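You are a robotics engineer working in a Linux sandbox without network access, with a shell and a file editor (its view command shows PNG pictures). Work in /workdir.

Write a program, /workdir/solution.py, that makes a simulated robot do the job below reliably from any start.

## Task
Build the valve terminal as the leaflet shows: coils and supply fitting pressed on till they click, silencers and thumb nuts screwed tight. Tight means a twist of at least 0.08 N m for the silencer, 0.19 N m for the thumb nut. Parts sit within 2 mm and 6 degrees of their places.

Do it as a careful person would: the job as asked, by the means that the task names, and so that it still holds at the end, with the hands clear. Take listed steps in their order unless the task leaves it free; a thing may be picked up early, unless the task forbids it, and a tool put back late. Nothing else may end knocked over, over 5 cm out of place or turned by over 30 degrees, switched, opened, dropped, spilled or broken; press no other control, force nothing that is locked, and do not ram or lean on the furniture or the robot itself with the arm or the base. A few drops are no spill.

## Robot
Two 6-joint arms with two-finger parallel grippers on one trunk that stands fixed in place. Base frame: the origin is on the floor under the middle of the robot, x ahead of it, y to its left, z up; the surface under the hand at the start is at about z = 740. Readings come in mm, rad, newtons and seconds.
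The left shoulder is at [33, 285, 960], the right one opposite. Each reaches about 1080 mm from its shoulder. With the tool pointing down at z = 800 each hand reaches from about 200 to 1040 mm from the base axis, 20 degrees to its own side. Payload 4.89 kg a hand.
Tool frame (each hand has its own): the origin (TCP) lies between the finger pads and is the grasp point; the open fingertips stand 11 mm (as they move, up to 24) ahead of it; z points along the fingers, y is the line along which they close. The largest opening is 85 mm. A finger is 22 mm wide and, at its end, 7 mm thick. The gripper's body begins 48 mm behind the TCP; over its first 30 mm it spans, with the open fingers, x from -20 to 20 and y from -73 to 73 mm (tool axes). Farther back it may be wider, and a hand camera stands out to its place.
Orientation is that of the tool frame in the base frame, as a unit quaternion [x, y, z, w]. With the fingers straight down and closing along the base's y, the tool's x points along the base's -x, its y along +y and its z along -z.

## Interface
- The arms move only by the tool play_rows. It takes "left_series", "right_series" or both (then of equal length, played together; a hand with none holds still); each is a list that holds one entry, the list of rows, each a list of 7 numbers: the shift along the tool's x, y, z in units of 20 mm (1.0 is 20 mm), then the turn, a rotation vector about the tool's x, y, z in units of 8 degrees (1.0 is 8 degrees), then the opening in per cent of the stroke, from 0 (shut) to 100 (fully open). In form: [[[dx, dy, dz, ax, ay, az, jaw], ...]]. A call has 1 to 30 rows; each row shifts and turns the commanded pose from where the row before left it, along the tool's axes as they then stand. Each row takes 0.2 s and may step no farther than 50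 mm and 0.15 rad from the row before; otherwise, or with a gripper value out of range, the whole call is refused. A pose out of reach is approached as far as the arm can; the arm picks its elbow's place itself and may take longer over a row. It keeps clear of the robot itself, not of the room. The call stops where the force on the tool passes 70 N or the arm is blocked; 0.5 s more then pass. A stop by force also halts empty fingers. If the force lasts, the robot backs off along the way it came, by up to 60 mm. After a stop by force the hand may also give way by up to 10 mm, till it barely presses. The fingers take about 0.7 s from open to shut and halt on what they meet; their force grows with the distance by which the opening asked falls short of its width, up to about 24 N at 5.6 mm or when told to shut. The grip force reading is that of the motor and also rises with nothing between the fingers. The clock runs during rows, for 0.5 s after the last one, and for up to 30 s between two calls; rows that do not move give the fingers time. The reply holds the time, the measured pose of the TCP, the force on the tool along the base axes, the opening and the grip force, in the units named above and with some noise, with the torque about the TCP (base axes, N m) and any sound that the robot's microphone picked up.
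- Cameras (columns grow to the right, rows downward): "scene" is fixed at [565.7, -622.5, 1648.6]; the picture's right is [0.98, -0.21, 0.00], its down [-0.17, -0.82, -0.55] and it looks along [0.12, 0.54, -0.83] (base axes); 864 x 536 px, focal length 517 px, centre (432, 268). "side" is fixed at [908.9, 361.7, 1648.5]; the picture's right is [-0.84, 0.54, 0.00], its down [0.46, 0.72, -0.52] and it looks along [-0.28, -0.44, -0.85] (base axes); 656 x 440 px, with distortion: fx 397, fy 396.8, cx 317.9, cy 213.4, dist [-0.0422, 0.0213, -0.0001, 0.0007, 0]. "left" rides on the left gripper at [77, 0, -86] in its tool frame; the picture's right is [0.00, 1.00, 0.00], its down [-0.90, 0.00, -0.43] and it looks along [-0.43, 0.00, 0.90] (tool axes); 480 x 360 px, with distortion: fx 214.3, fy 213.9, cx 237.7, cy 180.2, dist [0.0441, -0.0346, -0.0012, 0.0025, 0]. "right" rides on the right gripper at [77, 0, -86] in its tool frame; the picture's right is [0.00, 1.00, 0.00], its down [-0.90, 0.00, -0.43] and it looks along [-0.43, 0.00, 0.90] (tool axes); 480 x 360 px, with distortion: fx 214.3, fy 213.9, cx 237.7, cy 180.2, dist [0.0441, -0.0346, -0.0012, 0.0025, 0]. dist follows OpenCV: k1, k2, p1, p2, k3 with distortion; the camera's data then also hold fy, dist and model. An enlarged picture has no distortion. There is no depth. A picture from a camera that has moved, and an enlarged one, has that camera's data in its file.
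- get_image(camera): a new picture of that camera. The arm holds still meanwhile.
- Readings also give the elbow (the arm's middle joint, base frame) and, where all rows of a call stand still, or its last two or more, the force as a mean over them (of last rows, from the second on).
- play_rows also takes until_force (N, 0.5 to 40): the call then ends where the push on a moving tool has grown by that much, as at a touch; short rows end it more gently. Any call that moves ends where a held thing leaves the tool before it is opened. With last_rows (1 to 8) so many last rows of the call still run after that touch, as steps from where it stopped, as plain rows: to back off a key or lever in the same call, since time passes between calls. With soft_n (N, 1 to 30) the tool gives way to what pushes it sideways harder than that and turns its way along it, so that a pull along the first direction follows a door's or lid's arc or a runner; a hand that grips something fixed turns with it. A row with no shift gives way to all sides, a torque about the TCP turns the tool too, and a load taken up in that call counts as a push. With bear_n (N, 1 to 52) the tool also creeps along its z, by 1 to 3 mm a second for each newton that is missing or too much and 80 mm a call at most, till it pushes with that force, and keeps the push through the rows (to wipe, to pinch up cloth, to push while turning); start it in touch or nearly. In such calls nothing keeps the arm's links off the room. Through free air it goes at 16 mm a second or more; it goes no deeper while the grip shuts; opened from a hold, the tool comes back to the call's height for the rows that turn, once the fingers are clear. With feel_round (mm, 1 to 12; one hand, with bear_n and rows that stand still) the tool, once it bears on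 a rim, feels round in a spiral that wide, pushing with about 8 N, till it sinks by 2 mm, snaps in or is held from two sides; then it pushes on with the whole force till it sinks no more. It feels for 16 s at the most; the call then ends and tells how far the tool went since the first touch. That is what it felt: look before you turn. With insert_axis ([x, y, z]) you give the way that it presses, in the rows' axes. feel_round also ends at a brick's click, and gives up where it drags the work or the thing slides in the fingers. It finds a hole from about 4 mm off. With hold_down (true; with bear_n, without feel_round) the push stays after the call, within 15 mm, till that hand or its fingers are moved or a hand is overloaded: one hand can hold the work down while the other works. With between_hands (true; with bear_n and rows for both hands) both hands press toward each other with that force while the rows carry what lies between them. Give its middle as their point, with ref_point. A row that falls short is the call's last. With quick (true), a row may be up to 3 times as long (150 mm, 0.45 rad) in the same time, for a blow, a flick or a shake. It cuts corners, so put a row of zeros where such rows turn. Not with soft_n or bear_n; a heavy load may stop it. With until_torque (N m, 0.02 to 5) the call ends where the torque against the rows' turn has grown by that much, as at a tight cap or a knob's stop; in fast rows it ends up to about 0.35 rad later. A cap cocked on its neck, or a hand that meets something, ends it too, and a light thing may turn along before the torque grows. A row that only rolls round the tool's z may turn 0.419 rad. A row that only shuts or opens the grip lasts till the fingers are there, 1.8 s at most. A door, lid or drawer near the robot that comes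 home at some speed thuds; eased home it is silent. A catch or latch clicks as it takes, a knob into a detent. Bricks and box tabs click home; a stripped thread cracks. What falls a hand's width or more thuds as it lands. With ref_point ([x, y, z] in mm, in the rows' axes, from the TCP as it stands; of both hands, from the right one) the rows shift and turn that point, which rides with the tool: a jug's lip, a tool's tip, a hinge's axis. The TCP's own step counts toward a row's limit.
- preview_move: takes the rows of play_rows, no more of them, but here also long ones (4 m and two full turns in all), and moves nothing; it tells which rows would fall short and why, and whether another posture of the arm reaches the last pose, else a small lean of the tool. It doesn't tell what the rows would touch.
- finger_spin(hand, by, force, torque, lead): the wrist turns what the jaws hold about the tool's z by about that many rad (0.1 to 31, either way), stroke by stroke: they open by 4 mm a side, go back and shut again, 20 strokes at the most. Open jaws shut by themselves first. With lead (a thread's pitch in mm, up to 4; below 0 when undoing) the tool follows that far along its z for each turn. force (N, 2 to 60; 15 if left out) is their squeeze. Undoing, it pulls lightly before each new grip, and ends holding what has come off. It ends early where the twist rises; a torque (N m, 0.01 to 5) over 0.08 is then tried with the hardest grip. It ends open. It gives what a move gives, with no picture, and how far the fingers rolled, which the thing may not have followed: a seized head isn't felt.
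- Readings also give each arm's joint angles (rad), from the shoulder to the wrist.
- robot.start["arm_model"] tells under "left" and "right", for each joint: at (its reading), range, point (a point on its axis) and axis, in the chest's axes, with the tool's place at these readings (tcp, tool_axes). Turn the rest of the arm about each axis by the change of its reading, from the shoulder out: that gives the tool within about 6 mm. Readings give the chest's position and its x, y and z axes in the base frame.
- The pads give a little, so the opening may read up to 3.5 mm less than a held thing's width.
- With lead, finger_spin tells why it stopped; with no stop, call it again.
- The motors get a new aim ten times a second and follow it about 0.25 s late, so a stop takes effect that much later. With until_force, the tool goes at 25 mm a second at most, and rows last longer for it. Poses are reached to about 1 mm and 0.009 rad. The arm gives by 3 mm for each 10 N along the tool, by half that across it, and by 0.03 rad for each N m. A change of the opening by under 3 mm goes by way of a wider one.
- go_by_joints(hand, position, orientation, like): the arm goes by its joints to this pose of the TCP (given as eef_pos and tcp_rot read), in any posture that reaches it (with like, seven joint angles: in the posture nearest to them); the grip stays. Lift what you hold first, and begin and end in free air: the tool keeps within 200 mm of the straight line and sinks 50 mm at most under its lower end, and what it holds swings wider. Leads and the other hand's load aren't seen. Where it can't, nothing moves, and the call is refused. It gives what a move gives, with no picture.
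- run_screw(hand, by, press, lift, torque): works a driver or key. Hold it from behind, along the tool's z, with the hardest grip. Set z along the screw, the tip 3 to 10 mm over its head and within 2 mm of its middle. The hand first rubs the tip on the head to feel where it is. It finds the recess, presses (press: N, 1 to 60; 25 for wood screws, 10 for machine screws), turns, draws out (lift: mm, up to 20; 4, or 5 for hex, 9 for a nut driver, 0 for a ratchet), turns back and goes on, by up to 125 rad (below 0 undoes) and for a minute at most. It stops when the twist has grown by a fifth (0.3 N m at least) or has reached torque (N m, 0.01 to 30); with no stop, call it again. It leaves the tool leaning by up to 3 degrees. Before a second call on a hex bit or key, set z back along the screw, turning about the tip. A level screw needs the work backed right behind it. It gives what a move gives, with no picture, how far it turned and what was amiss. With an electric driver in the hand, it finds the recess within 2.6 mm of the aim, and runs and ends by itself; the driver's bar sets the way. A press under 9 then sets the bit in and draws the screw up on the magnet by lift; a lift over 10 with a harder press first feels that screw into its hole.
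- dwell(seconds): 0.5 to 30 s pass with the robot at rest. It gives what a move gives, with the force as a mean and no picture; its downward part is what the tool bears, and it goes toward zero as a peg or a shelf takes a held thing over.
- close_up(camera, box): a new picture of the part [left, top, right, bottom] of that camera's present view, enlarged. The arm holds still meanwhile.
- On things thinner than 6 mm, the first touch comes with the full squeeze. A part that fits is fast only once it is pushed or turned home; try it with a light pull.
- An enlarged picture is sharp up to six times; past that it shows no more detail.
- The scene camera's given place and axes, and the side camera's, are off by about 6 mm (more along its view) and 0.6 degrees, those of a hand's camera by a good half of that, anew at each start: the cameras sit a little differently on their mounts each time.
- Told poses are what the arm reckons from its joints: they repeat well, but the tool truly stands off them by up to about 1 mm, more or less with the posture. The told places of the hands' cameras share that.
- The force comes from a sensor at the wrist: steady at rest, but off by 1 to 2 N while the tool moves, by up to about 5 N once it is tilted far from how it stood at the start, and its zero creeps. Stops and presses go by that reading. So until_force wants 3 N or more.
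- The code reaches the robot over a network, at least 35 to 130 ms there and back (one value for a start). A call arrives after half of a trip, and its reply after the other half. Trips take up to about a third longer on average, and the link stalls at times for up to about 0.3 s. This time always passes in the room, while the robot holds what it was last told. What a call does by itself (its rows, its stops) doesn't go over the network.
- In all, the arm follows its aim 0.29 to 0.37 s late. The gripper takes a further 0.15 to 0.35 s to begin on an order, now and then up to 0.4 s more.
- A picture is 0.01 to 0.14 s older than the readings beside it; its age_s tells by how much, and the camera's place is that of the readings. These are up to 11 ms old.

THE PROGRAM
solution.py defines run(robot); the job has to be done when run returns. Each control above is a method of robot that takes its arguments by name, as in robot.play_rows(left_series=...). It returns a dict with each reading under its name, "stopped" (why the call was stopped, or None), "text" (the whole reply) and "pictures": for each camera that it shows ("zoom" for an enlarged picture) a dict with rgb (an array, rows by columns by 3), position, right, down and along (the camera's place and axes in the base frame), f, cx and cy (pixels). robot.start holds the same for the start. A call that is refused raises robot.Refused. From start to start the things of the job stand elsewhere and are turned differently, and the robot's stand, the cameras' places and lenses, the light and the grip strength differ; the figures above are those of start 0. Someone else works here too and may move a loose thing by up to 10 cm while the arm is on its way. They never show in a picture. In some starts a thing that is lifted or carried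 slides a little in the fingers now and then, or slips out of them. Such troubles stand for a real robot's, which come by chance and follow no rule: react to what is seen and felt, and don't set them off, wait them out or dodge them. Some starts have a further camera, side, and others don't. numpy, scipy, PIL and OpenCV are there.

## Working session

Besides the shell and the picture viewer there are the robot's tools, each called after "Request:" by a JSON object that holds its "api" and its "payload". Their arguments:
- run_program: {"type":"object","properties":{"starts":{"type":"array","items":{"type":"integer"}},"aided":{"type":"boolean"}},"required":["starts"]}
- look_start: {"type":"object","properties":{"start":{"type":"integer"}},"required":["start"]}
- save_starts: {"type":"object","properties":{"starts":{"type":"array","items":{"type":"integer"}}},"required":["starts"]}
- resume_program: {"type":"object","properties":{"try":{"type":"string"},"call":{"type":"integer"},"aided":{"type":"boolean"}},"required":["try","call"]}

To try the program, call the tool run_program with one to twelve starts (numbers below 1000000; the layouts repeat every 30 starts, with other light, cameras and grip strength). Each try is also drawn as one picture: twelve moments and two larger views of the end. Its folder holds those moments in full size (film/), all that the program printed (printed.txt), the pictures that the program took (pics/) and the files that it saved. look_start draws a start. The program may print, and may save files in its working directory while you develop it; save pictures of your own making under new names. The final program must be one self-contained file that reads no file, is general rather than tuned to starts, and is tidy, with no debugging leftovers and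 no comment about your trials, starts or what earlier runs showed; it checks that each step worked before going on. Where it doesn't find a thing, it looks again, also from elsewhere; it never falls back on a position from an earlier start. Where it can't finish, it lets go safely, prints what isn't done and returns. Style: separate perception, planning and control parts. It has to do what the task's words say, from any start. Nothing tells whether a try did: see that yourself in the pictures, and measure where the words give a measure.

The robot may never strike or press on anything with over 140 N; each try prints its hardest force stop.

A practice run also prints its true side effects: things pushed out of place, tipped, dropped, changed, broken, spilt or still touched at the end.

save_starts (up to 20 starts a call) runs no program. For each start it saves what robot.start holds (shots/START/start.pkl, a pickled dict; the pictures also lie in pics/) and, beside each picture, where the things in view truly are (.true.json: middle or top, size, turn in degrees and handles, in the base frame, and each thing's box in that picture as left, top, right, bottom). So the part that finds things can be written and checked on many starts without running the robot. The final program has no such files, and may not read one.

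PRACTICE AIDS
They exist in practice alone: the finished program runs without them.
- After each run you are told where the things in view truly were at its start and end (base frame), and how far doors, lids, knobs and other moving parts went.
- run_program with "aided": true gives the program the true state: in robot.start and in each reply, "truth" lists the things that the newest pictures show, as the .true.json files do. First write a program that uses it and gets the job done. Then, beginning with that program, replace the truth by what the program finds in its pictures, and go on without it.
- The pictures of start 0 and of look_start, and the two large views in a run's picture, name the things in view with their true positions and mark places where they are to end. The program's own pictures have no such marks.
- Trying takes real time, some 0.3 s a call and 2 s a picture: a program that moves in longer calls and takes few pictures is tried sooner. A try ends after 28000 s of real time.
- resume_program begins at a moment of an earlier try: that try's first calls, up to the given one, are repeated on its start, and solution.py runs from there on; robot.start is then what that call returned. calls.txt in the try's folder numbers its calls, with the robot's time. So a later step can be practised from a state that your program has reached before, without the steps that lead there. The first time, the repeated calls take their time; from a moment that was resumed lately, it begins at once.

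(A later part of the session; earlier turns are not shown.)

```bash
cd /workdir/dev; cat src/3c_find.py
```

```text
# Shares of an outline that have to be found.
SURE, LIKELY, POSSIBLE = 0.6, 0.45, 0.3

Spot = namedtuple("Spot", "size view pixel point")


@dataclass(eq=False)
class Part:
    """known: the pose holds; otherwise it is only where the part last was. seated: it is built in.
    fast: it is clicked or screwed in, or lies under a later part."""
    kind: Kind
    pose: np.ndarray
    score: float = 0.0
    known: bool = True
    fast: bool = False
    seated: bool = False

    @property
    def sure(self):
        return self.score > self.kind.sure

    @property
    def merit(self):
        """The score, less a little for poses that show no more than the part's plain sides."""
        return self.score + 0.04 * self.pose[2, 2]

    def update(self, seen):
        self.pose, self.score, self.known, self.seated = seen.pose, seen.score, True, False

    @property
    def placed(self):
        return Placed(self.kind.body, self.pose)

    @property
    def middle(self):
        return apply(self.pose, self.kind.body.middle)

    def hides(self, points, eye):
        rays = unit(points - eye) @ self.pose[:3, :3]
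        return np.isfinite(self.kind.body.cast(apply(inverse(self.pose), eye), rays, -4)[0]).all()


def disc(radius):
    size = 2 * max(1, round(radius)) + 1
    return cv2.getStructuringElement(cv2.MORPH_ELLIPSE, (size, size))


def gradients(colours):
    """The contrast at each pixel and the direction, from 0 to pi, across its edge."""
    dx, dy = (cv2.Sobel(colours, -1, *order, scale=0.25) for order in ((1, 0), (0, 1)))
    xx, yy, xy = (np.mean(a * b, axis=2) for a, b in ((dx, dx), (dy, dy), (dx, dy)))
    return np.sqrt(xx + yy), np.arctan2(2 * xy, xx - yy) / 2 % np.pi


@lru_cache(maxsize=4)
def template(body, eye):
    """Some points of the outline between unlike paints."""
    outline = body.outline(np.array(eye))
    chosen = np.flatnonzero(outline.behind != outline.ahead)
    return Outline(*(a[chosen[::1 + len(chosen) // 120]] for a in outline))


class Patch:
    """The piece of a view round a point, at grain mm a pixel, made ready for trying many poses."""

    DIRECTIONS = 16

    def __init__(self, view, point, radius, grain=1.0):
        self.view, self.maps = view, {}
        self.zoom, self.side = apply(inverse(view.pose), point)[2] / view.f / grain, int(2 * radius / grain)
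        self.origin = self.side / 2 - self.zoom * view.project(point)
        matrix, size = np.c_[self.zoom * np.eye(2), self.origin], (self.side, self.side)
        colours = cv2.GaussianBlur(view.colours, (0, 0), 0.3 / self.zoom)
        colours = cv2.warpAffine(colours, matrix, size, borderMode=cv2.BORDER_REPLICATE)
        self.unseen = cv2.warpAffine(np.ones(view.size[::-1], np.uint8), matrix, size) == 0
        contrast, self.direction = gradients(colours)
        self.strength, self.likes = edge_strength(contrast), likeness(colours)

    def blind_to(self, things):
        """The patch with the edges of these things wiped out."""
        for body, pose in things:
            points = apply(pose, body.outline(apply(inverse(pose), self.view.eye)).points)
            for pixel in np.round(self.view.project(points) * self.zoom + self.origin).astype(int).tolist():
                cv2.circle(self.strength, pixel, 2, 0, -1)
        return self

    def suitability(self, behind, ahead, direction):
        """How well each pixel, or one close to it, suits an edge of that direction between these paints."""
        if (behind, ahead, direction) not in self.maps:
            angle = 2 * np.pi * direction / self.DIRECTIONS
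            step = np.round(1.8 * np.array([np.sin(angle), np.cos(angle)])).astype(int)
            suits = agreement(lambda paints, side: np.roll(self.likes[paints[0]], -side * step, (0, 1)).reshape(1, -1),
                              np.array([behind]), np.array([ahead])).reshape(self.strength.shape)
            value = np.float32(self.strength * suits * ramp(np.abs(np.cos(self.direction - float(angle))), 0.85, 0.96))
            spread = np.maximum(cv2.dilate(value, np.ones((3, 3))), 0.8 * cv2.dilate(value, disc(2)))
            spread[self.unseen] = 0.3
            self.maps[behind, ahead, direction] = spread
        return self.maps[behind, ahead, direction]

    def best_shift(self, body, pose, shifts):
        """The score and the pose for the one of the shifts that suits the picture best."""
        view = self.view
        outline = template(body, tuple(np.round(apply(inverse(pose), view.eye))))
        points = apply(pose, outline.points)
        pixels = view.project(points)
        across = view.project(points + 0.1 * outline.sideways @ pose[:3, :3].T) - pixels
        direction = np.round(np.arctan2(across[:, 1], across[:, 0]) * self.DIRECTIONS / (2 * np.pi)) % self.DIRECTIONS
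        places = np.round(pixels * self.zoom + self.origin).astype(int) @ (1, self.side)
        slides = (view.project(points.mean(0) + shifts) - view.project(points.mean(0))) * self.zoom
        slides = np.round(slides).astype(int) @ (1, self.side)
        sorts = np.c_[outline.behind, outline.ahead, direction].astype(int).tolist()
        scores = sum(self.suitability(*sort).take(place + slides, mode="clip") for sort, place in zip(sorts, places))
        return scores.max() / len(places), shift(*shifts[scores.argmax()]) @ pose


def bench_under(manifold):
    return shift(*manifold[:2, 3], BENCH_Z) @ turn("z", heading(manifold[:3, 0]))


def fit_leaflet(view, guesses):
    """The best fit near the guessed poses, with its score. The shadow under the sheet looks much like its edge."""
    return max((fit(LEAFLET, shift(x) @ pose, [view], reaches=(8, 5, 3)) for pose in guesses for x in (-8, 0, 8, 16)),
               key=lambda result: result[1])


def find_leaflet(view, bench):
    """The pose of the leaflet behind the manifold, or None."""
    middle = bench @ shift(200, 0, 1)
    patch = Patch(view, apply(middle @ LEAFLET_LEAN, LEAFLET.middle), 600, 2.0)
    shifts = grid(np.arange(-10, 11, 5), np.arange(-30, 31, 5), [0])
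    tries = [patch.best_shift(LEAFLET, middle @ shift(x, y) @ turn("z", yaw) @ LEAFLET_LEAN, shifts)
             for x, y, yaw in grid(range(-50, 51, 25), range(-120, 121, 60), range(-15, 16, 3))]
    pose, score = fit_leaflet(view, [pose for _, pose in sorted(tries, key=lambda t: -t[0])[:3]])
    return pose if score > LIKELY else None


def read_valve_order(views, leaflet):
    """The valves' paints from station 1 on, from a view of each of the two panels; None if they aren't clear."""
    offsets, scores = grid(np.arange(-15, 16, 1.5), np.arange(-15, 16, 1.5), [0]), Counter()
    for view, places in zip(views, LEAFLET_VALVES):
        middles = (np.c_[places, np.zeros(4)][:, None] + offsets).reshape(-1, 1, 3)
        pixels = view.project(apply(leaflet, middles + grid(range(-3, 4), range(-2, 3), [0])))
        likes = likeness(cv2.remap(view.colours, np.float32(pixels), None, cv2.INTER_LINEAR))
        likes = likes.mean(2).reshape(len(likes), 4, len(offsets))
        for order in set(itertools.permutations((BLUE, BLUE, RED, GOLD))):
            scores[order] += likes[order, range(4)].sum(0).max()
    (order, best), (_, second) = scores.most_common(2)
    return order if best > second + 0.4 else None


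def best_views(views, spot, count=3):
    """The nearest views of the spot, from the camera that saw it."""
    showing = [view for view in views
               if view.camera is spot.view.camera and view.shows(spot.point[None], border=-10)[0]]
    return sorted(showing, key=lambda view: norm(spot.point - view.eye))[:count]


def in_sight(part, views, others):
    """The shares of the part that the views show, added up."""
    return sum(view.shows(apply(part.pose, part.kind.body.skin[::5]), others).mean() for view in views)


def settled(part, eye):
    """The pose, on the same line of sight, in which the part lies level, and on the bench if it is close to it.
    None if the part is far from level."""
    body, middle = part.kind.body, part.middle
    pose = variants(part.kind, part.pose)[0]
    axis = np.abs(pose[2, :3]).argmax()
    up = pose[:3, axis] * np.sign(pose[2, axis])
    pose = swing(up, UP, middle) @ pose
    gap = apply(pose, body.skin)[:, 2].min() - BENCH_Z
    if angle_between(up, UP) > 25:
        return None
    return pose if abs(gap) > 8 else shift(*(middle - eye) * gap / (eye - middle)[2]) @ pose


def gap_between(a, b):
    """The distance from one placed thing to another, or infinity if they are far apart."""
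    if norm(apply(a.pose, a.body.middle) - apply(b.pose, b.body.middle)) > a.body.radius + b.body.radius:
        return np.inf
    return b.body.distance(apply(inverse(b.pose) @ a.pose, a.body.skin)).min()


def floats(thing, others):
    """From 0 for a thing that touches the bench or one of the others to 1 for one that plainly hangs in the air."""
    gap = apply(thing.pose, thing.body.skin)[:, 2].min() - BENCH_Z
    for other in others:
        gap = min(gap, gap_between(thing, other)) if gap > 3 else gap
    return ramp(gap, 3, 7)


def found_on(body, pose, views, others, choose):
    """From 0 to 1 for each of the points that choose picks from the outlines: whether it is found."""
    hits = []
    for view in views:
        outline = visible_outline(view, body, pose, others)
        chosen = choose(outline)
        if chosen.sum() > 2:
            hits.extend(on_edge(view, match_edges(view, Outline(*(a[chosen] for a in outline)), pose, 1), pose))
    return hits


def on_hub(outline):
    return np.abs(norm(outline.points[:, :2]) - 6) < 1


def on_end(side, outline):
    return (np.abs(outline.sideways[:, 1]) > 0.5) & (side * outline.points[:, 1] > 0)


def true_way_up(nut, views, others):
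    """A thumb nut looks much alike either way up, but the rim of its hub shows only when it is upside down."""
    turned = Part(THUMB_NUTS, nut.pose @ shift(0, 0, 9) @ turn("y", 180) @ shift(0, 0, -9))
    flat = settled(turned, views[0].eye)
    turned.pose, turned.score = fit(NUT, turned.pose if flat is None else flat, views, others=others)
    upright, inverted = sorted((nut, turned), key=lambda part: tilt(part.pose))
    hub = np.mean([0, *found_on(NUT, inverted.pose, views, others, on_hub)])
    return inverted if inverted.score + 2 * hub > upright.score + 0.2 else upright


def fit_part(kind, views, others, pose, slack, reaches):
    """Like fit, for a part. Any two long lines suit the bar's sides, so each end in sight has to show as well;
    and many a corner suits a nut that stands on its rim, so that counts for less."""
    pose, score = fit(kind.body, pose, views, slack, reaches, others)
    if kind is CLAMP_BAR:
        ends = (found_on(BAR, pose, views, others, partial(on_end, side)) for side in (-1, 1))
        score = (score + min((np.mean(hits) for hits in ends if len(hits) > 8), default=0)) / 2
    if kind is THUMB_NUTS:
        score *= 0.8 + 0.2 * ramp(abs(pose[2, 2]), 0.5, 0.95)
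    return Part(kind, pose, score * (1 - 0.2 * floats(Placed(kind.body, pose), others)))


def refine(kind, pose, views, others, reaches=(4, 2, 1, 0.6)):
    """The part as it fits best near that pose: flat on the bench, as level as it is, or else tipped."""
    fitted = partial(fit_part, kind, views, others)
    level = fitted(pose, FLAT, reaches)
    if level.score < 0.15:
        return level
    small, one_eyed = kind.body.radius < 28, all(norm(view.eye - views[0].eye) < 20 for view in views)
    tipped = fitted(level.pose, FREE, reaches)
    sunk = apply(tipped.pose, kind.body.skin)[:, 2].min() < BENCH_Z - 3
    choices = [(0.0, level), (-1.0 if sunk else -0.08 if small and one_eyed else 0.02, tipped)]
    plainer = [(0.08 if small else 0.0, settled(tipped, views[0].eye))]
    across = tipped.pose[:3, 0]
    if kind is CLAMP_BAR and abs(across[2]) < 0.35 and not sunk:
        plainer.append((0.1, swing(across, across * (1, 1, 0), tipped.middle) @ tipped.pose))
    choices += [(favour, fitted(plain, FLAT, reaches[-3:])) for favour, plain in plainer if plain is not None]
    _, part = max(choices, key=lambda choice: choice[0] + choice[1].score)
    if kind is THUMB_NUTS and abs(part.pose[2, 2]) > 0.9:
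        part = true_way_up(part, views, others)
    part.score *= min(1.0, in_sight(part, views, others) / 0.6)
    return part


def refine_bar(pose, views, others):
    """Like refine, from many starts: the bar may lie farther along, higher, lower or on another slope."""
    along = unit(pose[:3, 1] * (1, 1, 0))
    starts = [moved(pose, [*(y * along + z * UP), *(slope * np.cross(along, UP))])
              for y, z, slope in grid((-20, -10, 0, 10, 20), (-7, 0, 7), (-0.06, 0, 0.06))]
    fits = sorted((fit_part(CLAMP_BAR, views, others, start, FREE, (6, 3, 1)) for start in starts),
                  key=lambda part: -part.score)
    return max((refine(CLAMP_BAR, part.pose, views, others) for part in fits[:3]), key=lambda part: part.merit)


def verify(kind, pose, views, others):
    """Like refine, for a part that should be just there: looks wider only if it doesn't show."""
    close = fit_part(kind, views, others, pose, FLAT, (2, 1, 0.6))
    return close if close.sure else max(close, refine(kind, pose, views, others), key=lambda part: part.score)


def matching_poses(patch, body, frame, rest):
    """(score, pose), best first, for the body lying in that way on the frame's xy plane and covering its origin."""
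    centred = rest.turn @ shift(*-body.middle)
    x, y, _ = np.abs(apply(centred, body.corners)).max(0) + 6
    shifts = grid(np.arange(-x, x, 2.5), np.arange(-y, y, 2.5), [0])
    spins = [frame @ turn("z", yaw) for yaw in spaced(0, rest.period, np.degrees(5 / body.radius))]
    return sorted((patch.best_shift(body, spun @ centred, shifts @ spun[:3, :3].T) for spun in spins),
                  key=lambda match: -match[0])


def paint_amounts(spot):
    return (Patch(spot.view, spot.point, 18).likes > 0.5).sum((1, 2))


def recognise(spot, views, kinds, others):
    """The part at rest on the bench that best explains the spot, or None."""
    amounts, views, best = paint_amounts(spot), best_views(views, spot), None
    for kind in sorted(kinds, key=lambda k: (k.paint == METAL, -amounts[k.paint], k.body.radius)):
        if amounts[kind.paint] < 25:
            continue
        body = kind.body
        patch = Patch(spot.view, spot.point, 2 * body.radius + 15)
        for rest in kind.rests:
            point = spot.view.at_height(spot.pixel, apply(resting(body, rest), body.middle)[2])[0]
            for score, pose in matching_poses(patch, body, shift(*point), rest)[:2]:
                if score > max(0.35, best.score - 0.15 if best else 0):
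                    part = refine(kind, pose, views, others)
                    best = part if not best or part.merit > best.merit + 0.01 else best
            if best and best.score > best.kind.sure + 0.18:
                break
        if best and best.sure:
            break
    return best


def aspects(kind):
    """Ways of lying that together show the part from every side that can face up."""
    for pitch in range(0, round(max(tilt(rest.turn) for rest in kind.rests)) + 19, 18):
        for spin in spaced(0, kind.rests[0].period, 20 / max(np.sin(np.radians(pitch)), 0.01)) if pitch <= 180 else ():
            rest = Rest(turn("y", pitch) @ turn("z", spin - 10))
            if np.ptp(apply(rest.turn, kind.body.corners)[:, 2]) < 150:
                yield rest


def recognise_tumbled(spot, views, kind, others):
    """The part, turned in any way and at any height, that best explains the spot in two views, or None."""
    body, toward = kind.body, unit(spot.view.eye - spot.point)
    second = [view for view in best_views(views, spot) if view is not spot.view]
    if not second:
        return None
    twins = [thing for thing in others if thing.body is body]
    patch, check = (Patch(view, spot.point, 2 * body.radius + 30).blind_to(twins) for view in (spot.view, second[0]))
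    frame, depths = shift(*spot.point) @ swing(UP, toward), np.outer(np.arange(-30, 60, 3), toward)
    matches = sorted((match for rest in aspects(kind) for match in matching_poses(patch, body, frame, rest)[:3]),
                     key=lambda match: -match[0])[:60]
    checked = sorted(((score, *check.best_shift(body, pose, depths)) for score, pose in matches),
                     key=lambda match: -match[0] - match[1])[:8]
    parts = [refine(kind, fit(body, pose, views, FREE, (5, 3), others)[0], views, others) for _, _, pose in checked]
    return max((part for part in parts if not clashes(part, others, spot.view.eye)),
               key=lambda part: part.merit, default=None)


def silhouette(view, things):
    mask = np.zeros(view.size[::-1], np.uint8)
    for body, pose in things:
        for low, high in zip(body.low - 1.5, body.high + 1.5):
            points = apply(pose, grid(*(np.linspace(a, b, 2 + int((b - a) / 40)) for a, b in zip(low, high))))
            points = points[apply(inverse(view.pose), points)[:, 2] > 20]
            if len(points) > 2:
                cv2.fillConvexPoly(mask, cv2.convexHull(np.int32(np.round(view.project(points)))), 1)
    return cv2.dilate(mask, disc(2)) > 0


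def pixels_per_mm(view):
    return view.f / norm(view.at_height(view.size / 2, BENCH_Z)[0] - view.eye)


def spots_in(view, mask, smallest, things=()):
    """The middles of the mask's patches, each with a point a little above the bench or the things."""
    scale, spots = pixels_per_mm(view), []
    depth = cv2.distanceTransform(np.pad(mask, 1), cv2.DIST_L2, 3)[1:-1, 1:-1].copy() / np.float32(scale)
    while depth.max() > smallest:
        _, size, _, pixel = cv2.minMaxLoc(depth)
        cv2.circle(depth, pixel, round(24 * scale), 0, -1)
        ray = unit(view.at_height(pixel, BENCH_Z) - view.eye)
        surface = max(BENCH_Z, view.eye[2] + ray[0, 2] * first_hits(view.eye, ray, things)[0][0])
        point = view.at_height(pixel, surface + 10)
        if view.shows(point)[0]:
            spots.append(Spot(size, view, np.array(pixel, float), point[0]))
    return spots


def bench_spots(view, things):
    """Spots amid edges that belong to none of the things."""
    scale = pixels_per_mm(view)
    contrast, _ = gradients(cv2.GaussianBlur(view.colours, (0, 0), 0.5 * scale))
    edges = (contrast * max(1, scale / 1.5) > 0.05) & ~silhouette(view, things)
    return spots_in(view, cv2.morphologyEx(np.uint8(edges), cv2.MORPH_CLOSE, disc(9 * scale)), 3)


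def miscoloured_spots(view, things):
    """Spots where the things don't show the paint that they have there."""
    rows, columns = np.mgrid[:view.size[1]:2, :view.size[0]:2]
    rays = unit(view.at_height(np.c_[columns.ravel(), rows.ravel()], BENCH_Z) - view.eye)
    paint = np.reshape([first_hits(view.eye, some, things)[1] for some in np.split(rays, len(rows))], rows.shape)
    odd = (likeness(view.colours)[paint % VAGUE, rows, columns] < 0.3) & (paint != VAGUE)
    odd = cv2.morphologyEx(np.uint8(odd), cv2.MORPH_OPEN, np.ones((2, 2)))
    odd = cv2.resize(cv2.morphologyEx(odd, cv2.MORPH_CLOSE, disc(2)), tuple(view.size), interpolation=cv2.INTER_NEAREST)
    return spots_in(view, odd, 2.2, things)


def worthwhile(spots, bench):
    """Those of the spots that lie in the work area, the largest first."""
    return sorted((spot for spot in spots if WORK_AREA.distance(apply(inverse(bench), [spot.point]))[0] < 0),
                  key=lambda spot: -spot.size)


def clashes(part, things, eye):
    """Whether the sighting lies inside the bench or the things, or is one of them seen at a wrong distance."""
    body, sight = part.kind.body, unit(part.middle - eye)
    skin = apply(raised(part.pose, 2), 0.6 * body.skin + 0.4 * body.middle)
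    offsets = [apply(thing.pose, body.middle) - part.middle for thing in things if thing.body is body]
    return (skin[:, 2].min() < BENCH_Z - 1 or any(norm(np.cross(offset, sight)) < 8 for offset in offsets) or
            any(np.mean(thing.body.distance(apply(inverse(thing.pose), skin)) < 0) > 0.3 for thing in things))


def find_parts(views, wanted, known, bench):
    """Looks on the bench for the wanted kinds (one entry for each part) where the known things don't explain the
    views. Returns the best sightings, no more of a kind than are wanted."""
    kinds, counts, sightings, found = {kind.name: kind for kind in wanted}, Counter(k.name for k in wanted), [], []
    for spot in worthwhile([spot for view in views for spot in bench_spots(view, known)], bench):
        eye, sure = spot.view.eye, [part for part in found if part.sure]
        margin = 0.08 if spot.size > 6 else 0.0
        open_names = counts - Counter(part.kind.name for part in found if part.score > part.kind.sure + margin)
        covering = [part for part, _ in sightings if part.hides(spot.point[None], eye)]
        if not open_names or len(covering) > 2 or any(part in sure for part in covering):
            continue
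        seen = recognise(spot, views, [kinds[name] for name in open_names], known + [part.placed for part in sure])
        if seen and seen.score > LIKELY:
            sightings, found = sorted([*sightings, (seen, eye)], key=lambda s: s[0].kind.sure - s[0].score), []
            for part, eye in sightings:
                if (sum(other.kind is part.kind for other in found) < counts[part.kind.name] and
                        not clashes(part, known + [other.placed for other in found], eye)):
                    found.append(part)
    return found


def find_stray(views, kind, guesses, known, bench):
    """The likeliest sighting of a part: at one of the guessed poses, at rest on the bench, or lying on or against
    the known things."""
    def sightings():
        yield from (refine(kind, pose, views, known, (6, 4, 2, 1, 0.6)) for pose in guesses)
        yield from find_parts(views, [kind], known, bench)
        plain = [thing for thing in known if thing.body is not LEAFLET]
        spots = [spot for view in views for spot in bench_spots(view, known) + miscoloured_spots(view, plain)]
        spots = [spot for spot in worthwhile(spots, bench) if paint_amounts(spot)[kind.paint] >= 15]
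        yield from (recognise_tumbled(spot, views, kind, known) for spot in spots[:5])

    best = Part(kind, guesses[0])
    for seen in sightings() if views else ():
        if seen and seen.score > best.score and not clashes(seen, known, views[0].eye):
            best = seen
        if best.score > kind.sure + 0.05:
            break
    return best


def measure_hold(body, hold, view):
    """The pose of a held part in the tool's frame, and whether that can be relied on. Its depth is left as it was
    unless it has plainly slid, which it doesn't do into the hand. Of a faint part the picture tells only how far it
    has moved across the sight, and of the bar nothing along its length."""
    views, reaches = [view.from_the_hand()], (3, 1.5, 0.8, 0.5)
    steady, steady_score = fit(body, hold, views, (3, 1, 0.1, 0.02, 0.02, 0.03), reaches)
    guesses = [shift(x, 0, z) @ turn("y", pitch) @ hold for x, z in ((0, 0), (5, 0), (-5, 0), (0, 5))
               for pitch in (0, -12, 12)]
    slides = (fit(body, guess, views, (8, 1, 4, 0.03, 0.3, 0.05), (5, *reaches)) for guess in guesses)
    slid, slid_score = max(((pose, score) for pose, score in slides if (pose @ inverse(hold))[2, 3] > -3),
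                           key=lambda result: result[1], default=(hold, 0.0))
    lead = max(0.1 - 0.06 * norm(apply(steady, body.middle) - apply(hold, body.middle)), -0.01)
    pose, score = (slid, slid_score) if slid_score > steady_score + lead else (steady, steady_score)
    if body is BAR:
        pose = pose @ shift(0, apply(inverse(pose), hold[:3, 3])[1])
    if score > SURE + 0.05:
        return pose, True
    before, after = apply(hold, body.middle), apply(pose, body.middle)
    if score > POSSIBLE and norm(np.cross(after - before, unit(before - views[0].eye))) > 1.6:
        return pose, False
    return fit(body, hold, views, (1, 0.5, 0.01, 0.001, 0.001, 0.03), reaches)[0], True
```

```bash
cd /workdir/dev; cat src/6_job.py
```

```text
# ======================================================================
# JOB
# ======================================================================

@dataclass(eq=False)
class Seat:
    """place: the part's pose in the manifold's frame. entry: how far above that it meets its pins, stem or port.
    play: how far above it the part may stop when it has gone on. lean: how far the tool may lean, in degrees.
    torque: the twist that counts as tight."""
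    kind: Kind
    place: np.ndarray
    entry: float
    play: float
    lean: float
    snaps: bool = False
    torque: float = 0.0


ATTEMPTS = 16
THREAD_PITCH = 1.0

# Degrees by which a thread is started before the fingers first open.
FIRST_TURN = 140

# How much more twist than needed is asked for, call by call: less and less, as the pads may slip before it is reached.
TORQUE_MARGINS = (0.055, 0.055, 0.055, 0.03, 0.03, 0.015, 0.01, 0.01)

# Where to try, along and across the pads, when a part stands on the rim of its seat.
HOPS = sorted(grid(np.arange(-3, 4) * 1.2, np.arange(-2, 3) * 1.2), key=lambda hop: np.hypot(hop[0], 1.3 * hop[1]))


def leaflet_steps(valve_order):
    """The seats of each step."""
    return [[Seat(SUPPLY_FITTING, shift(*SUPPLY_PORT, -0.5), 7, 3.5, 21, snaps=True),
             *(Seat(SILENCERS, shift(*port, -0.5), 7, 4.8, 2, torque=0.08) for port in EXHAUST_PORTS)],
            [Seat(SEAL_PLATES, shift(0, y, 0), PIN_TOP, 2.5, 31) for y in STATIONS],
            [Seat(VALVES[paint], shift(VALVE_X, y, 5), PIN_TOP - 5, 2.2, 31)
             for paint, y in zip(valve_order, STATIONS)],
            [Seat(COILS, shift(VALVE_X + STEM_X, y, 5 + STEM_FOOT), STEM_TOP - STEM_FOOT, 6, 21, snaps=True)
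             for y in STATIONS],
            [Seat(CLAMP_BAR, shift(STUDS[0][0], 0, 35), STUD_TOP - 35, 4.5, 11)],
            [Seat(THUMB_NUTS, shift(*stud, 41), STUD_TOP - 41, 10, 2, torque=0.19) for stud in STUDS]]


class Cell:
    """Both arms at the bench: moves one at a time and keeps the world up to date by looking."""

    def __init__(self, robot):
        self.arms = [Arm(robot, "right"), Arm(robot, "left")]
        self.world = None
        self.leads = []     # what earlier searches came up with

    def travel(self, arm, pose, opening=None, held=None):
        """Takes the arm to the pose, with the part that it holds, once the other arm is out of the way."""
        for other in self.arms:
            if other is not arm and pose is not arm.home:
                self.park(other)
        load = apply(inverse(arm.tool) @ held.pose, held.kind.body.skin) if held else np.empty((0, 3))
        arm.jaw = arm.jaw if opening is None else opening
        poses = route(arm.kinematics, self.world.relief(held), arm.aim, pose, max(arm.jaw, arm.opening), load)
        if poses is None:
            raise Trouble(f"there is no free way for the {arm.hand} hand")
        arm.follow(poses)
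        if poses[-1][2, 3] > pose[2, 3] + 0.5:
            arm.go(pose, 4, until_force=8)

    def park(self, arm):
        if norm(arm.aim[:3, 3] - arm.home[:3, 3]) > 20:
            if self.world:
                self.travel(arm, arm.home)
            else:
                arm.go(arm.home)

    def visit(self, arm, target, distance, yaw=0, slant=14, aside=14):
        """Brings the arm's camera to where it sees the target. Tells whether there is such a place."""
        pose = viewpoint(arm.kinematics, self.world.relief(), target, distance, yaw, slant, aside)
        if pose is not None:
            self.travel(arm, pose, FULL_OPENING)
        return pose is not None

    def find_workplace(self):
        """Finds the manifold and the leaflet from high above."""
        arm = self.arms[0]
        self.park(self.arms[1])
        for x, y in ((720, 0), (820, -100), (620, -100), (720, 100), (720, -250), (520, 0)):
            arm.go(shift(x, y, 1060) @ pointing_down(0, 4))
            bench = grid(np.arange(x - 140, x + 200, 10), np.arange(y - 280, y + 281, 10), [BENCH_Z])
            view = arm.photograph(bench)
            arm.camera.balance(view, bench)
            manifold = find_manifold(view)
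            for aside in (0, -80, 80) if manifold is not None else ():
                arm.go(arm.kinematics.pulled_in(bench_under(manifold) @ shift(20, aside, 320) @ pointing_down(0, 28)))
                view = arm.photograph(apply(manifold, grid((120, 380), (-400, 400), (-24, 100))))
                leaflet = find_leaflet(view, bench_under(manifold))
                if leaflet is not None:
                    self.world = World(manifold, leaflet)
                    manifold = self.calibrate(arm)
                    self.world = World(manifold, fit_leaflet(view, [leaflet])[0])
                    return
        raise Trouble("the manifold and its leaflet weren't found")

    def calibrate(self, arm):
        """Learns how the arm's camera sits and sees. Returns the manifold's pose."""
        manifold, views = self.world.manifold, []
        for more_yaw in (0, 35, 18):
            for yaw, slant, aside, y in ((0, 30, 5, 0), (-75, 20, 10, 60), (75, 20, 10, -60), (-150, 10, 15, 0)):
                y, yaw = y * arm.side, (yaw + more_yaw) * arm.side
                if self.visit(arm, apply(manifold, (0, y, 0)), 250, yaw, slant, aside):
                    span = (y - 100, y + 100) if y else (-157, 157)
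                    if not views:
                        bench = apply(self.world.bench, grid(range(-200, 140, 10), range(-280, 281, 10), [0]))
                        arm.camera.balance(arm.photograph(bench), bench)
                    views.append(arm.photograph(apply(manifold, grid((-35, 45), span, [0])), 8))
            self.visit(arm, apply(self.world.bench, (125 - 2 * more_yaw, 330 * arm.side, 0)), 340)
            pad_view = arm.photograph(apply(arm.tool, grid((-11, 11), (-50, 50), (0, 12))), 10)
            pose = calibrate(arm.camera, views, manifold, pad_view)
            if pose is not None:
                return pose
            arm.camera.mount = CAMERA_MOUNT
        raise Trouble(f"the {arm.hand} camera's pictures don't match the manifold")

    def read_leaflet(self):
        arm, leaflet = self.arms[0], self.world.leaflet
        for distance, yaw in ((380, 0), (300, 20), (300, -20)):
            if self.visit(arm, apply(leaflet, (90, 0, 0)), distance, yaw, 45, 10):
                order = read_valve_order([arm.photograph(apply(leaflet, np.c_[places, np.zeros(4)]), 30)
                                          for places in LEAFLET_VALVES], leaflet)
                if order:
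                    return order
        raise Trouble("the leaflet couldn't be read")

    def sweep(self, arm, offset=0):
        """Views of the arm's half of the workstation."""
        bench, views = self.world.bench, []
        for x, y in ((125, 330), (125, 110), (-115, 110), (-115, 330)):
            x, y = x + offset, (y + offset) * arm.side
            if self.visit(arm, apply(bench, (x, y, 0)), 340):
                views += [arm.photograph(apply(bench, grid((x - 130, x + 130), (at - 165, at + 165), [0])))
                          for at in (y - 125, y + 125)]
        return views

    def survey(self):
        """Finds everything, with a second look at what is in doubt. Returns the steps that the leaflet shows."""
        self.find_workplace()
        views = self.sweep(self.arms[0])
        steps = leaflet_steps(self.read_leaflet())
        self.calibrate(self.arms[1])
        views += self.sweep(self.arms[1])
        kinds, world = [seat.kind for step in steps for seat in step], self.world
        world.parts = [Part(kind, world.bench, known=False) for kind in kinds]
        for seen in find_parts(views, kinds, world.fixed, world.bench):
            world.take_in(seen)
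        for doubtful in [part for part in world.parts if part.known and not part.sure]:
            doubtful.known = False
            self.review(doubtful.middle)
            doubtful.known = True
        return steps

    def review(self, point, yaws=(-50, 50), distance=270):
        """Looks round the point from two sides and brings the parts there up to date. Returns the views."""
        world, point = self.world, np.array([*point[:2], BENCH_Z + 10])
        arm = min(self.arms, key=lambda a: norm(a.kinematics.base - point) + 0.3 * norm(a.aim[:3, 3] - point))
        views = [arm.photograph(point[None], distance - 140) for yaw in yaws if self.visit(arm, point, distance, yaw)]
        for part in world.parts:
            others = world.things(part)
            if part.known and not part.fast and in_sight(part, views, others) > 1:
                seen = (verify if part.seated else refine)(part.kind, part.pose, views, others)
                part.known = seen.score > POSSIBLE
                if seen.sure and not (part.seated and norm(seen.middle - part.middle) < 5):
                    part.update(seen)
        missing = [part.kind for part in world.parts if not part.known]
        for seen in find_parts(views, missing, world.things(), world.bench):
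            if seen.score > seen.kind.sure + 0.05:
                world.take_in(seen)
        return views

    def scour(self, part):
        """Yields views round where the part last was; then, unless it plainly shows there, of the whole bench."""
        places = sorted(apply(self.world.bench, grid((-130, 20, 170), range(-360, 361, 180), [0])),
                        key=lambda place: norm(place - part.middle))
        yield self.review(part.middle)
        yield from [self.review(place) for place in places if not part.known]

    def false_leads(self, kind):
        """What has been taken for a part of that kind again and again, to no avail."""
        leads = [lead for lead in self.leads if lead.kind is kind][-6:]
        return [lead.placed for lead in leads if sum(norm(other.middle - lead.middle) < 12 for other in leads) > 2]

    def search(self, part, goal):
        """Looks for a part that isn't known, however it may lie, and looks closer at what may be it."""
        guesses, sightings = [part.pose, goal], [Part(part.kind, part.pose)]

        def sighted(views):
            if not part.known:
                known = self.world.things() + self.false_leads(part.kind)
                sightings.append(find_stray(views, part.kind, guesses, known, self.world.bench))
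            return part.known or sightings[-1].sure

        for views in self.scour(part):
            if sighted(views):
                break
            first = sightings[-1]
            if first.score > LIKELY or len(sightings) == 2:
                guesses.append(first.pose)
                if sighted(self.review((first if first.score > LIKELY else part).middle, (-100, 0, 100), 240)):
                    break
                second = sightings[-1]
                if norm(first.middle - second.middle) < 5 and min(first.score, second.score) > part.kind.sure - 0.1:
                    break
        best = max(sightings, key=lambda seen: seen.score)
        if not part.known and best.score > LIKELY:
            part.update(best)
            self.leads.append(best)

    def portray(self, arm, body, pose):
        """Views of a part that lies under the hand. One view doesn't tell how high the bar's ends are,
        so it is seen from either side, and from far enough for both ends to show."""
        corners = apply(pose, body.corners)
        if body is not BAR:
            return [arm.photograph(corners, 12)]
        over, across, views = raised(arm.aim, 50) @ shift(25), unit(np.cross(pose[:3, 1], UP)), []
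        for offset in (-55, 55):
            self.travel(arm, arm.kinematics.pulled_in(shift(*offset * across) @ over), FULL_OPENING)
            views.append(arm.photograph(corners, 25))
        return views

    def look_at(self, arm, part):
        """Measures the part under the hand anew. Tells whether it is still there."""
        views, others = self.portray(arm, *part.placed), self.world.things(part)
        seen = refine(part.kind, part.pose, views, others, (6, 4, 2, 1, 0.6))
        if seen.score < part.kind.sure + 0.1:
            again = recognise(Spot(0, views[0], views[0].project(part.middle), part.middle), views, [part.kind], others)
            if again and again.score > seen.score + 0.05 and not clashes(again, others, views[0].eye):
                seen = again
        if part.kind is CLAMP_BAR:
            seen = max(seen, refine_bar(seen.pose, views, others), key=lambda bar: bar.merit)
        if seen.score > LIKELY:
            part.update(seen)
        part.known = seen.score > LIKELY or (seen.score > POSSIBLE and part.sure)
        return part.known

    def locate(self, arm, things, point):
        """How these things lie off their known poses for this arm, as it stands, near that point."""
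        view, whole = arm.photograph(point[None], 75), joined(things)
        others = [other for other in self.world.things() if not any(other.pose is thing.pose for thing in things)]
        pose, score = fit(*whole, [view], (3, 3, 0.3, 0.002, 0.002, 0.01), (3, 1.5, 0.8, 0.5), others)
        return pose @ inverse(whole.pose) if score > LIKELY else np.eye(4)


class Planner:
    """Decides which part is moved next, and how."""

    def __init__(self, world, arms, steps):
        self.world, self.arms, self.seats, self.built = world, arms, list(itertools.chain(*steps)), {}
        self.stops = []     # (part, point) for each time that a part was put down on the bench

    def open_seats(self):
        return [seat for seat in self.seats if seat not in self.built]

    def loose(self):
        return [part for part in self.world.parts if part.known and part not in self.built.values()]

    def goal(self, seat):
        return self.world.manifold @ seat.place

    def last_seat(self, kind):
        return [seat for seat in self.seats if seat.kind is kind][-1]

    def is_in(self, part, seat):
        """Whether the part sits on the seat, fastened or not."""
        error = min((step_between(self.goal(seat), pose) for pose in variants(part.kind, part.pose)),
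                    key=lambda step: norm(step[3:]))
        return (part.known and norm(error[:2]) < 3 and abs(error[2]) < seat.play + 0.7 and
                norm(error[3:]) < np.radians(12 if seat.snaps or seat.torque else 4))

    def base(self, seat):
        """What shows where the seat is: a coil's own valve, or else the manifold with the parts nearby."""
        point = self.goal(seat)[:3, 3]
        near = sorted(self.built.values(), key=lambda part: norm(part.middle - point))
        if seat.kind is COILS:
            return [part.placed for part in near if part.kind.body not in (COIL, PLATE)][:1]
        return [self.world.fixed[0], *(part.placed for part in near if norm(part.middle - point) < 90)]

    def finished(self, relief, before=None):
        """The relief with the terminal built up to that seat."""
        seats = itertools.takewhile(lambda seat: seat is not before, self.seats)
        return Relief(self.world.bench, [Placed(seat.kind.body, self.goal(seat)) for seat in seats], relief)
< truncated lines 288-349 >
...partial(self.aside, other)
        parts[0].known = False
        raise Trouble(f"no hand can get at the {seat.kind.name}")

    def gets_hemmed_in(self, part):
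        """Whether the valves and coils, once built in, would stand in the way of grasping this part."""
        ground = self.world.ground
        now, later = (reachable_grasps(part, relief, self.arms)
                      for relief in (ground, self.finished(ground, before=self.last_seat(CLAMP_BAR))))
        return bool(part.known and now and (not later or later[0][0] > now[0][0] + 15) and self.aside(part))


class Job:
    """Builds the terminal seat by seat."""

    def __init__(self, robot):
        self.robot, self.cell, self.planner = robot, Cell(robot), None
        self.part = None    # the part that is being handled
        self.hold = None    # its pose in the tool's frame while it is held

    @property
    def world(self):
        return self.cell.world

    def approach(self, plan):
        """Brings a hand over the part and plans its transfer from what the hand sees there."""
        transfer = plan()
        for _ in range(4):
            if not transfer:
                break
            arm, expected = transfer.arm, self.part.middle
            over = arm.kinematics.pulled_in(raised(transfer.grasp.tool, 55))
            self.cell.travel(arm, over, max(transfer.grasp.opening, 45))
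            if not self.cell.look_at(arm, self.part):
                raise Trouble(f"the {self.part.kind.name} isn't where it was")
            earlier, transfer = transfer, plan()
            if not (transfer or earlier.final) and norm(self.part.middle - expected) < 3:
                return earlier
            change = step_between(earlier.grasp.tool, transfer.grasp.tool) if transfer else None
            if transfer and transfer.arm is arm and norm(change[:3]) < 15 and norm(change[3:]) < 0.3:
                return transfer
        if not transfer:
            raise Trouble(f"there is no way to grasp the {self.part.kind.name}")
        return transfer

    def grasp(self, arm, grasp):
        name = self.part.kind.name
        self.cell.travel(arm, raised(grasp.tool, 25), grasp.opening)
        arm.trim(raised(grasp.tool, 25))
        if arm.lower(arm.aim[2, 3] - grasp.tool[2, 3], 5, 2.5):
            if arm.tool[2, 3] - grasp.tool[2, 3] > 2.5:
                raise Trouble(f"the fingers met something beside the {name}")
            arm.lift(1)
        hold = shift(0, -apply(inverse(arm.tool), grasp.tool[:3, 3])[1], 0) @ inverse(arm.tool) @ grasp.pose
        arm.set_jaw(0)
        if not -4 < arm.opening - grasp.width < 3 and (grasp.exact or not arm.holding):
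            arm.set_jaw(grasp.opening)
            raise Trouble(f"the fingers missed the {name}")
        self.hold = hold

    def drag(self, arm, start, end):
        """Presses the shut fingertips on the part and draws it along."""
        self.cell.travel(arm, raised(start, 25), 0)
        arm.trim(raised(start, 25))
        if not arm.lower(30, 4) or arm.tool[2, 3] - start[2, 3] > 8:
            raise Trouble(f"the fingertips didn't come down on the {self.part.kind.name}")
        way = shift(*(end - start)[:2, 3])
        arm.play([arm.aim] * 5 + arm.kinematics.line(arm.aim, way @ arm.aim, 3.2), bear_n=10, until_force=25)
        self.part.pose, arm.aim = way @ self.part.pose, arm.tool
        arm.lift(50)
        self.cell.review(self.part.middle)

    def take_up(self, arm, height):
        """Lifts the hand, and lets go of what it holds if that doesn't come."""
        try:
            arm.lift(height, until_force=25)
        except Trouble:
            if arm.held_back and self.hold is not None:
                self.let_go(arm, 4)
            raise

    def check_hold(self, arm):
        self.part.pose = arm.tool @ self.hold
        if not arm.holding:
            raise Trouble(f"the {self.part.kind.name} slipped out")

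    def carry(self, arm, pose):
        """Takes the held part to that pose and sees how it then sits in the fingers. Tells whether that is clear."""
        body = self.part.kind.body
        self.check_hold(arm)
        self.cell.travel(arm, pose @ inverse(self.hold), held=self.part)
        self.check_hold(arm)
        self.hold, clear = measure_hold(body, self.hold, arm.photograph(apply(self.part.pose, body.corners), 6))
        self.check_hold(arm)
        return clear

    def let_go(self, arm, wider):
        self.part.pose, self.hold = arm.tool @ self.hold, None
        arm.set_jaw(arm.opening + wider)
        arm.lift(50)

    def set_down(self, arm, target):
        """Puts the held part on the bench."""
        self.carry(arm, raised(target, 15))
        tool = raised(target, 15) @ inverse(self.hold)
        if tilt(tool) > 115 and reaches(arm.kinematics, self.world.relief(self.part), raised(tool, -10)):
            arm.go(tool)
        arm.lower(25, 4)
        self.let_go(arm, 8)

    def aim(self, arm, seat, target):
        """The pose of the tool that puts the held part in its seat, from what the hand sees just above it."""
        clear = self.carry(arm, raised(target, seat.entry + 10))
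        tool = self.cell.locate(arm, self.planner.base(seat), target[:3, 3]) @ target @ inverse(self.hold)
        if not (clear and self.world.relief(self.part).clears(raised(tool, 1.5), arm.opening, 1) and
                arm.kinematics.spare(raised(tool, seat.entry)) > 0):
            raise Trouble(f"the {seat.kind.name} has slid too far in the fingers")
        return tool

    def feel_in(self, arm, seat, tool, hops):
        """Lowers the part onto its seat; where it stands on the rim, lifts it and tries close by.
        A rim that is met too high shows that the part has slid down in the fingers. Tells whether it has gone on."""
        across, rims = unit(tool[:3, 1] * (1, 1, 0)), []
        for x, y in hops:
            slid_down = np.clip(min(sorted(rims)[-2:], default=0) - seat.entry - 0.7, 0, 1.5)
            start = shift(*(x * np.cross(across, UP) + y * across)) @ raised(tool, seat.entry + 3)
            arm.follow([raised(arm.aim, max(0, start[2, 3] - arm.aim[2, 3])), *arm.kinematics.line(arm.aim, start, 40)])
            arm.trim(start)
            for force in (4, 5, 7, 9):
                before = arm.tool[2, 3] - tool[2, 3]
                arm.lower(before + 5, force)
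                self.check_hold(arm)
                height = arm.tool[2, 3] - tool[2, 3]
                if height < seat.play + slid_down or arm.clicked:
                    return True
                if before - height < 0.5 and height > seat.entry - 2.5:
                    rims.append(height)
                    break
        return False

    def put_on(self, arm, seat, target):
        """Puts the held part on its seat. Returns its pose when it is all the way home."""
        self.take_up(arm, 30)
        for count in (5, 15):
            tool = self.aim(arm, seat, target)
            if self.feel_in(arm, seat, tool, HOPS[:count]):
                return tool @ self.hold
        raise Trouble(f"the {seat.kind.name} didn't go onto its seat")

    def press_home(self, arm, home):
        """Presses the part on till it clicks: in the grip, and if need be with the fingertips from above."""
        for force in (8, 14):
            if not arm.clicked:
                arm.lower(10, force, 1.0)
        self.let_go(arm, 4)
        if not arm.clicked:
            top = apply(home, (0, 0, self.part.kind.body.high[:, 2].max()))
            touching = make_pose(top, arm.aim[:3, :3]) @ shift(0, 0, -tip_reach(0))
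            arm.set_jaw(0)
            arm.go(raised(touching, 12))
            arm.lower(35, 35, 1.0)
            gap = arm.tool[2, 3] - touching[2, 3]
            arm.lift(45)
            arm.set_jaw(45)
            if not arm.clicked and abs(gap) > 1.2:
                raise Trouble(f"the {self.part.kind.name} didn't click")

    def screw_tight(self, arm, seat, home, grip_height):
        """Turns the part till it is tight, and once more from a fresh grip to be sure of it.
        A part that only spins is left in the grip, to be taken off again."""
        width, tight = arm.opening, 0
        for margin in TORQUE_MARGINS:
            height = np.clip(arm.tool[2, 3], grip_height + 1, grip_height + 3)
            upright = shift(*home[:2, 3], height) @ pointing_down(heading(-arm.tool[:3, 0]))
            error = step_between(arm.tool, upright)
            if arm.jaw > 0 or norm(error[:3]) > 1.5 or norm(error[3:]) > 0.04:
                arm.set_jaw(width + 8)
                arm.go(upright)
                arm.trim(upright)
            tight += arm.spin(31, seat.torque + margin, THREAD_PITCH) > seat.torque + 0.005
            if tight == 2 or arm.opening < width:
                break
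        self.hold = inverse(arm.tool) @ home
        if not tight:
            arm.set_jaw(0)
            raise Trouble(f"the {seat.kind.name} didn't get tight")
        self.let_go(arm, 3)

    def build_in(self, arm, grasp, seat, target):
        """Grasps the part, puts it on its seat unless it stands there already, and fastens it."""
        home = shift(*self.part.pose[:2, 3], target[2, 3])
        self.grasp(arm, grasp)
        arm.sounds = ""
        if not self.planner.is_in(self.part, seat):
            home = self.put_on(arm, seat, target)
            if seat.torque:
                arm.twist(home[:3, 3], FIRST_TURN, 6)
        for part in self.planner.built.values():
            part.fast = part.fast or bool(gap_between(Placed(seat.kind.body, target), part.placed) < 2)
        if seat.snaps:
            self.press_home(arm, home)
        elif seat.torque:
            self.screw_tight(arm, seat, home, carried(grasp, target)[2, 3])
        else:
            self.let_go(arm, 4)

    def confirm(self, arm, seat):
        """Checks by sight that the part sits in its place."""
        part, goal = self.part, self.planner.goal(seat)
        offset = self.cell.locate(arm, self.planner.base(seat), goal[:3, 3])
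        seen = verify(part.kind, offset @ goal, self.cell.portray(arm, part.kind.body, goal), self.world.things(part))
        part.pose, part.known = inverse(offset) @ seen.pose, seen.score > part.kind.sure - 0.12
        if not self.planner.is_in(part, seat):
            raise Trouble(f"the {part.kind.name} isn't in its place")
        part.pose, part.seated, part.fast = goal, True, bool(seat.snaps or seat.torque)
        self.planner.built[seat] = part

    def move(self, part, plan, seat=None):
        """Carries out one transfer: onto the seat, or to another place on the bench."""
        self.part = part
        arm, grasp, target, final, _ = self.approach(plan)
        if not grasp.width:
            self.drag(arm, grasp.tool, carried(grasp, target))
        elif not final:
            self.grasp(arm, grasp)
            self.take_up(arm, 30)
            self.set_down(arm, target)
            self.planner.stops.append((part, part.middle))
        else:
            if seat.snaps or seat.torque or not self.planner.is_in(part, seat):
                self.build_in(arm, grasp, seat, target)
            self.confirm(arm, seat)

    def working_arm(self):
        return max(self.cell.arms, key=lambda arm: norm(arm.aim[:3, 3] - arm.home[:3, 3]))

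    def empty_hand(self):
        """Gets the working hand clear, and puts down what it holds."""
        arm = self.working_arm()
        if arm.aim[2, 3] < BENCH_Z + 130:
            self.take_up(arm, 40)
        if self.hold is None:
            return
        self.part.pose = arm.tool @ self.hold
        if not arm.holding:
            self.part.known, self.hold = False, None
            return
        relief = self.world.relief(self.part)
        spots = relay_spots(self.part, arm.tool, self.planner.finished(relief), [arm], self.world.bench)
        spots = [(spot, cost) for spot, cost in spots if norm((spot - self.part.middle)[:2]) > 50]
        target = plan_set_down(self.part, self.hold, arm, spots, relief)
        if target is None:
            arm.lower(arm.aim[2, 3] - BENCH_Z, 4, 2.5)
            self.let_go(arm, 4)
        else:
            self.set_down(arm, target)

    def recover(self):
        """Empties the hand and looks how things stand where the trouble was."""
        place, planner = self.working_arm().tool[:3, 3], self.planner
        self.empty_hand()
        if self.part and not self.part.known:
            self.cell.search(self.part, planner.goal(planner.open_seats()[0]))
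        elif self.part:
            self.cell.review(place)
        planner.built = {seat: part for seat, part in planner.built.items() if part.known and part.seated}

    def attempt(self, action):
        """Tries the action once, and recovers from any trouble that it meets."""
        self.part = None
        for step in [action] + [self.recover] * 4:
            try:
                return step()
            except (Trouble, self.robot.Refused) as trouble:
                print(f"Trouble: {trouble}")
        raise Lost("the hand can't get clear")

    def advance(self, seat):
        for part in self.world.parts:
            if part.kind is seat.kind and not part.known:
                self.cell.search(part, self.planner.goal(seat))
        self.move(*self.planner.choose(seat), seat)

    def make_room(self):
        for part in self.planner.loose():
            for _ in range(3):
                if self.planner.gets_hemmed_in(part):
                    self.attempt(partial(self.move, part, partial(self.planner.aside, part)))

    def build(self):
        steps = self.cell.survey()
        self.planner = Planner(self.world, self.cell.arms, steps)
        self.fill_seats(first_valve=steps[2][0])

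    def fill_seats(self, first_valve):
        tries = Counter()
        while self.planner.open_seats():
            seat = self.planner.open_seats()[0]
            if seat is first_valve and not tries[seat]:
                self.make_room()
            tries[seat] += 1
            if tries[seat] > ATTEMPTS:
                raise Lost(f"too many tries with the {seat.kind.name} have failed")
            self.attempt(partial(self.advance, seat))

    def finish(self):
        """Leaves both hands empty and clear, and says what isn't done."""
        for action in (self.empty_hand, *(partial(self.cell.park, arm) for arm in self.cell.arms)):
            try:
                action()
            except (Trouble, self.robot.Refused) as trouble:
                print(f"While clearing up: {trouble}")
        missing = [seat.kind.name for seat in self.planner.open_seats()] if self.planner else ["everything"]
        print(f"Not done: {', '.join(missing)}." if missing else "The valve terminal is built.")


def run(robot):
    job = Job(robot)
    try:
        job.build()
    except (Trouble, Lost, robot.Refused) as trouble:
        print(f"Giving up: {trouble}")
    finally:
        job.finish()
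```

```bash
cd /workdir/dev; sed -n 286,352p src/6_job.py; grep -n "CLAMP_BAR =" -A6 src/2b_models.py; grep -n "def resting" -B2 -A8 src/*.py; grep -n "def variants" -A8 src/*.py
```

```text
        seats = itertools.takewhile(lambda seat: seat is not before, self.seats)
        return Relief(self.world.bench, [Placed(seat.kind.body, self.goal(seat)) for seat in seats], relief)

    def direct(self, part, seat):
        return plan_direct(part, self.goal(seat), self.world.relief(part), self.arms, seat.lean)

    def is_dead_end(self, part, spot):
        return sum(other is part and norm(point - spot) < 50 for other, point in self.stops) > 2

    def relay(self, part, seat, least_way=0):
        """A transfer to a free spot that stays free and from which the part can be built in."""
        relief, goal = self.world.relief(part), self.goal(seat)
        spots = relay_spots(part, goal, self.finished(relief), self.arms, self.world.bench)
        spots = [(spot, cost) for spot, cost in spots
                 if norm(spot - part.middle) > least_way and not self.is_dead_end(part, spot)]
        later = self.finished(relief, before=seat)
        return plan_relay(part, spots, relief, self.arms,
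                          lambda there: plan_direct(there, goal, later, self.arms, seat.lean))

    def onward(self, part, seat):
        return self.direct(part, seat) or self.relay(part, seat)

    def drag(self, part, seat):
        return self.onward(part, seat) or plan_drag(part, self.world, self.arms)

    def aside(self, part):
        return self.relay(part, self.last_seat(part.kind), least_way=60)

    def neighbours(self, part):
        return sorted(self.loose(), key=lambda other: norm(other.middle - part.middle))[1:5]

    def obstacles(self, part):
        """The loose parts that keep the fingers from this one."""
        def free(without):
            return reachable_grasps(part, self.world.relief(part, *without), self.arms, rough=True)

        for count in range(4):
            groups = list(filter(free, itertools.combinations(self.neighbours(part), count)))
            if groups:
                return itertools.chain(*groups)
        return []

    def choose(self, seat):
        """The part to move next for this seat, and a function that plans its transfer."""
        def urgency(part):
            x, y, _ = apply(inverse(self.world.manifold), part.middle)
            transfer = self.direct(part, seat)
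            return not (-45 < x < 70 and abs(y) < 165), transfer.cost if transfer else np.inf

        parts = sorted((part for part in self.loose() if part.kind is seat.kind), key=urgency)
        if not parts:
            raise Lost(f"a {seat.kind.name} is nowhere to be seen")
        for part in parts:
            if self.onward(part, seat):
                return part, partial(self.onward, part, seat)
        for other in filter(self.aside, itertools.chain.from_iterable(map(self.obstacles, parts))):
            return other, partial(self.aside, other)
        for part in parts:
            if plan_drag(part, self.world, self.arms):
                return part, partial(self.drag, part, seat)
        for part in parts:
            for other in self.neighbours(part):
                if gap_between(part.placed, other.placed) < 20 and self.aside(other):
                    return other, partial(self.aside, other)
        parts[0].known = False
        raise Trouble(f"no hand can get at the {seat.kind.name}")

88:CLAMP_BAR = Kind("clamp bar", BAR, METAL, 0.65,
89-                 (*FLAT_RESTS, Rest(turn("x", 3.7)), Rest(turn("y", 54)), Rest(turn("y", 90), 0, 180)),
90-                 (*(Grip((0, y, 3), X, 16, 2.2) for y in (0, -20, 20, -40, 40)),
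91-                  *(Grip((-4, y, 3), Z, 6, 3) for y in (0, -30, 30))))
92-THUMB_NUTS = Kind("thumb nut", NUT, METAL, 0.58, ROUND_RESTS, (Grip((0, 0, 9), Y, 24.5, 4), Grip((0, 0, 7), Z, 14, 2)))
93-
94-
src/2b_models.py-93-
src/2b_models.py-94-
src/2b_models.py:95:def resting(body, rest, yaw=0.0, point=(0, 0, 0)):
src/2b_models.py-96-    """The pose of a body at rest with its middle over the point."""
src/2b_models.py-97-    pose = turn("z", yaw) @ rest.turn
src/2b_models.py-98-    x, y, _ = point - apply(pose, body.middle)
src/2b_models.py-99-    return shift(x, y, BENCH_Z + rest.height - apply(pose, body.skin)[:, 2].min()) @ pose
src/2b_models.py-100-
src/2b_models.py-101-
src/2b_models.py-102-def variants(kind, pose):
src/2b_models.py-103-    """The poses in which the part looks just the same."""
src/2b_models.py:102:def variants(kind, pose):
src/2b_models.py-103-    """The poses in which the part looks just the same."""
src/2b_models.py-104-    period = kind.rests[0].period
src/2b_models.py-105-    if period == 0 and 20 < tilt(pose) < 160:
src/2b_models.py-106-        return [pose @ turn("z", heading(-pose[2, :3]))]
src/2b_models.py-107-    return [pose @ turn("z", spin) for spin in range(0, 360, period or 15)]
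src/2b_models.py-108-
src/2b_models.py-109-
src/2b_models.py-110-# What else belongs to the workbench, in the manifold's frame but with z = 0 on the bench.
```

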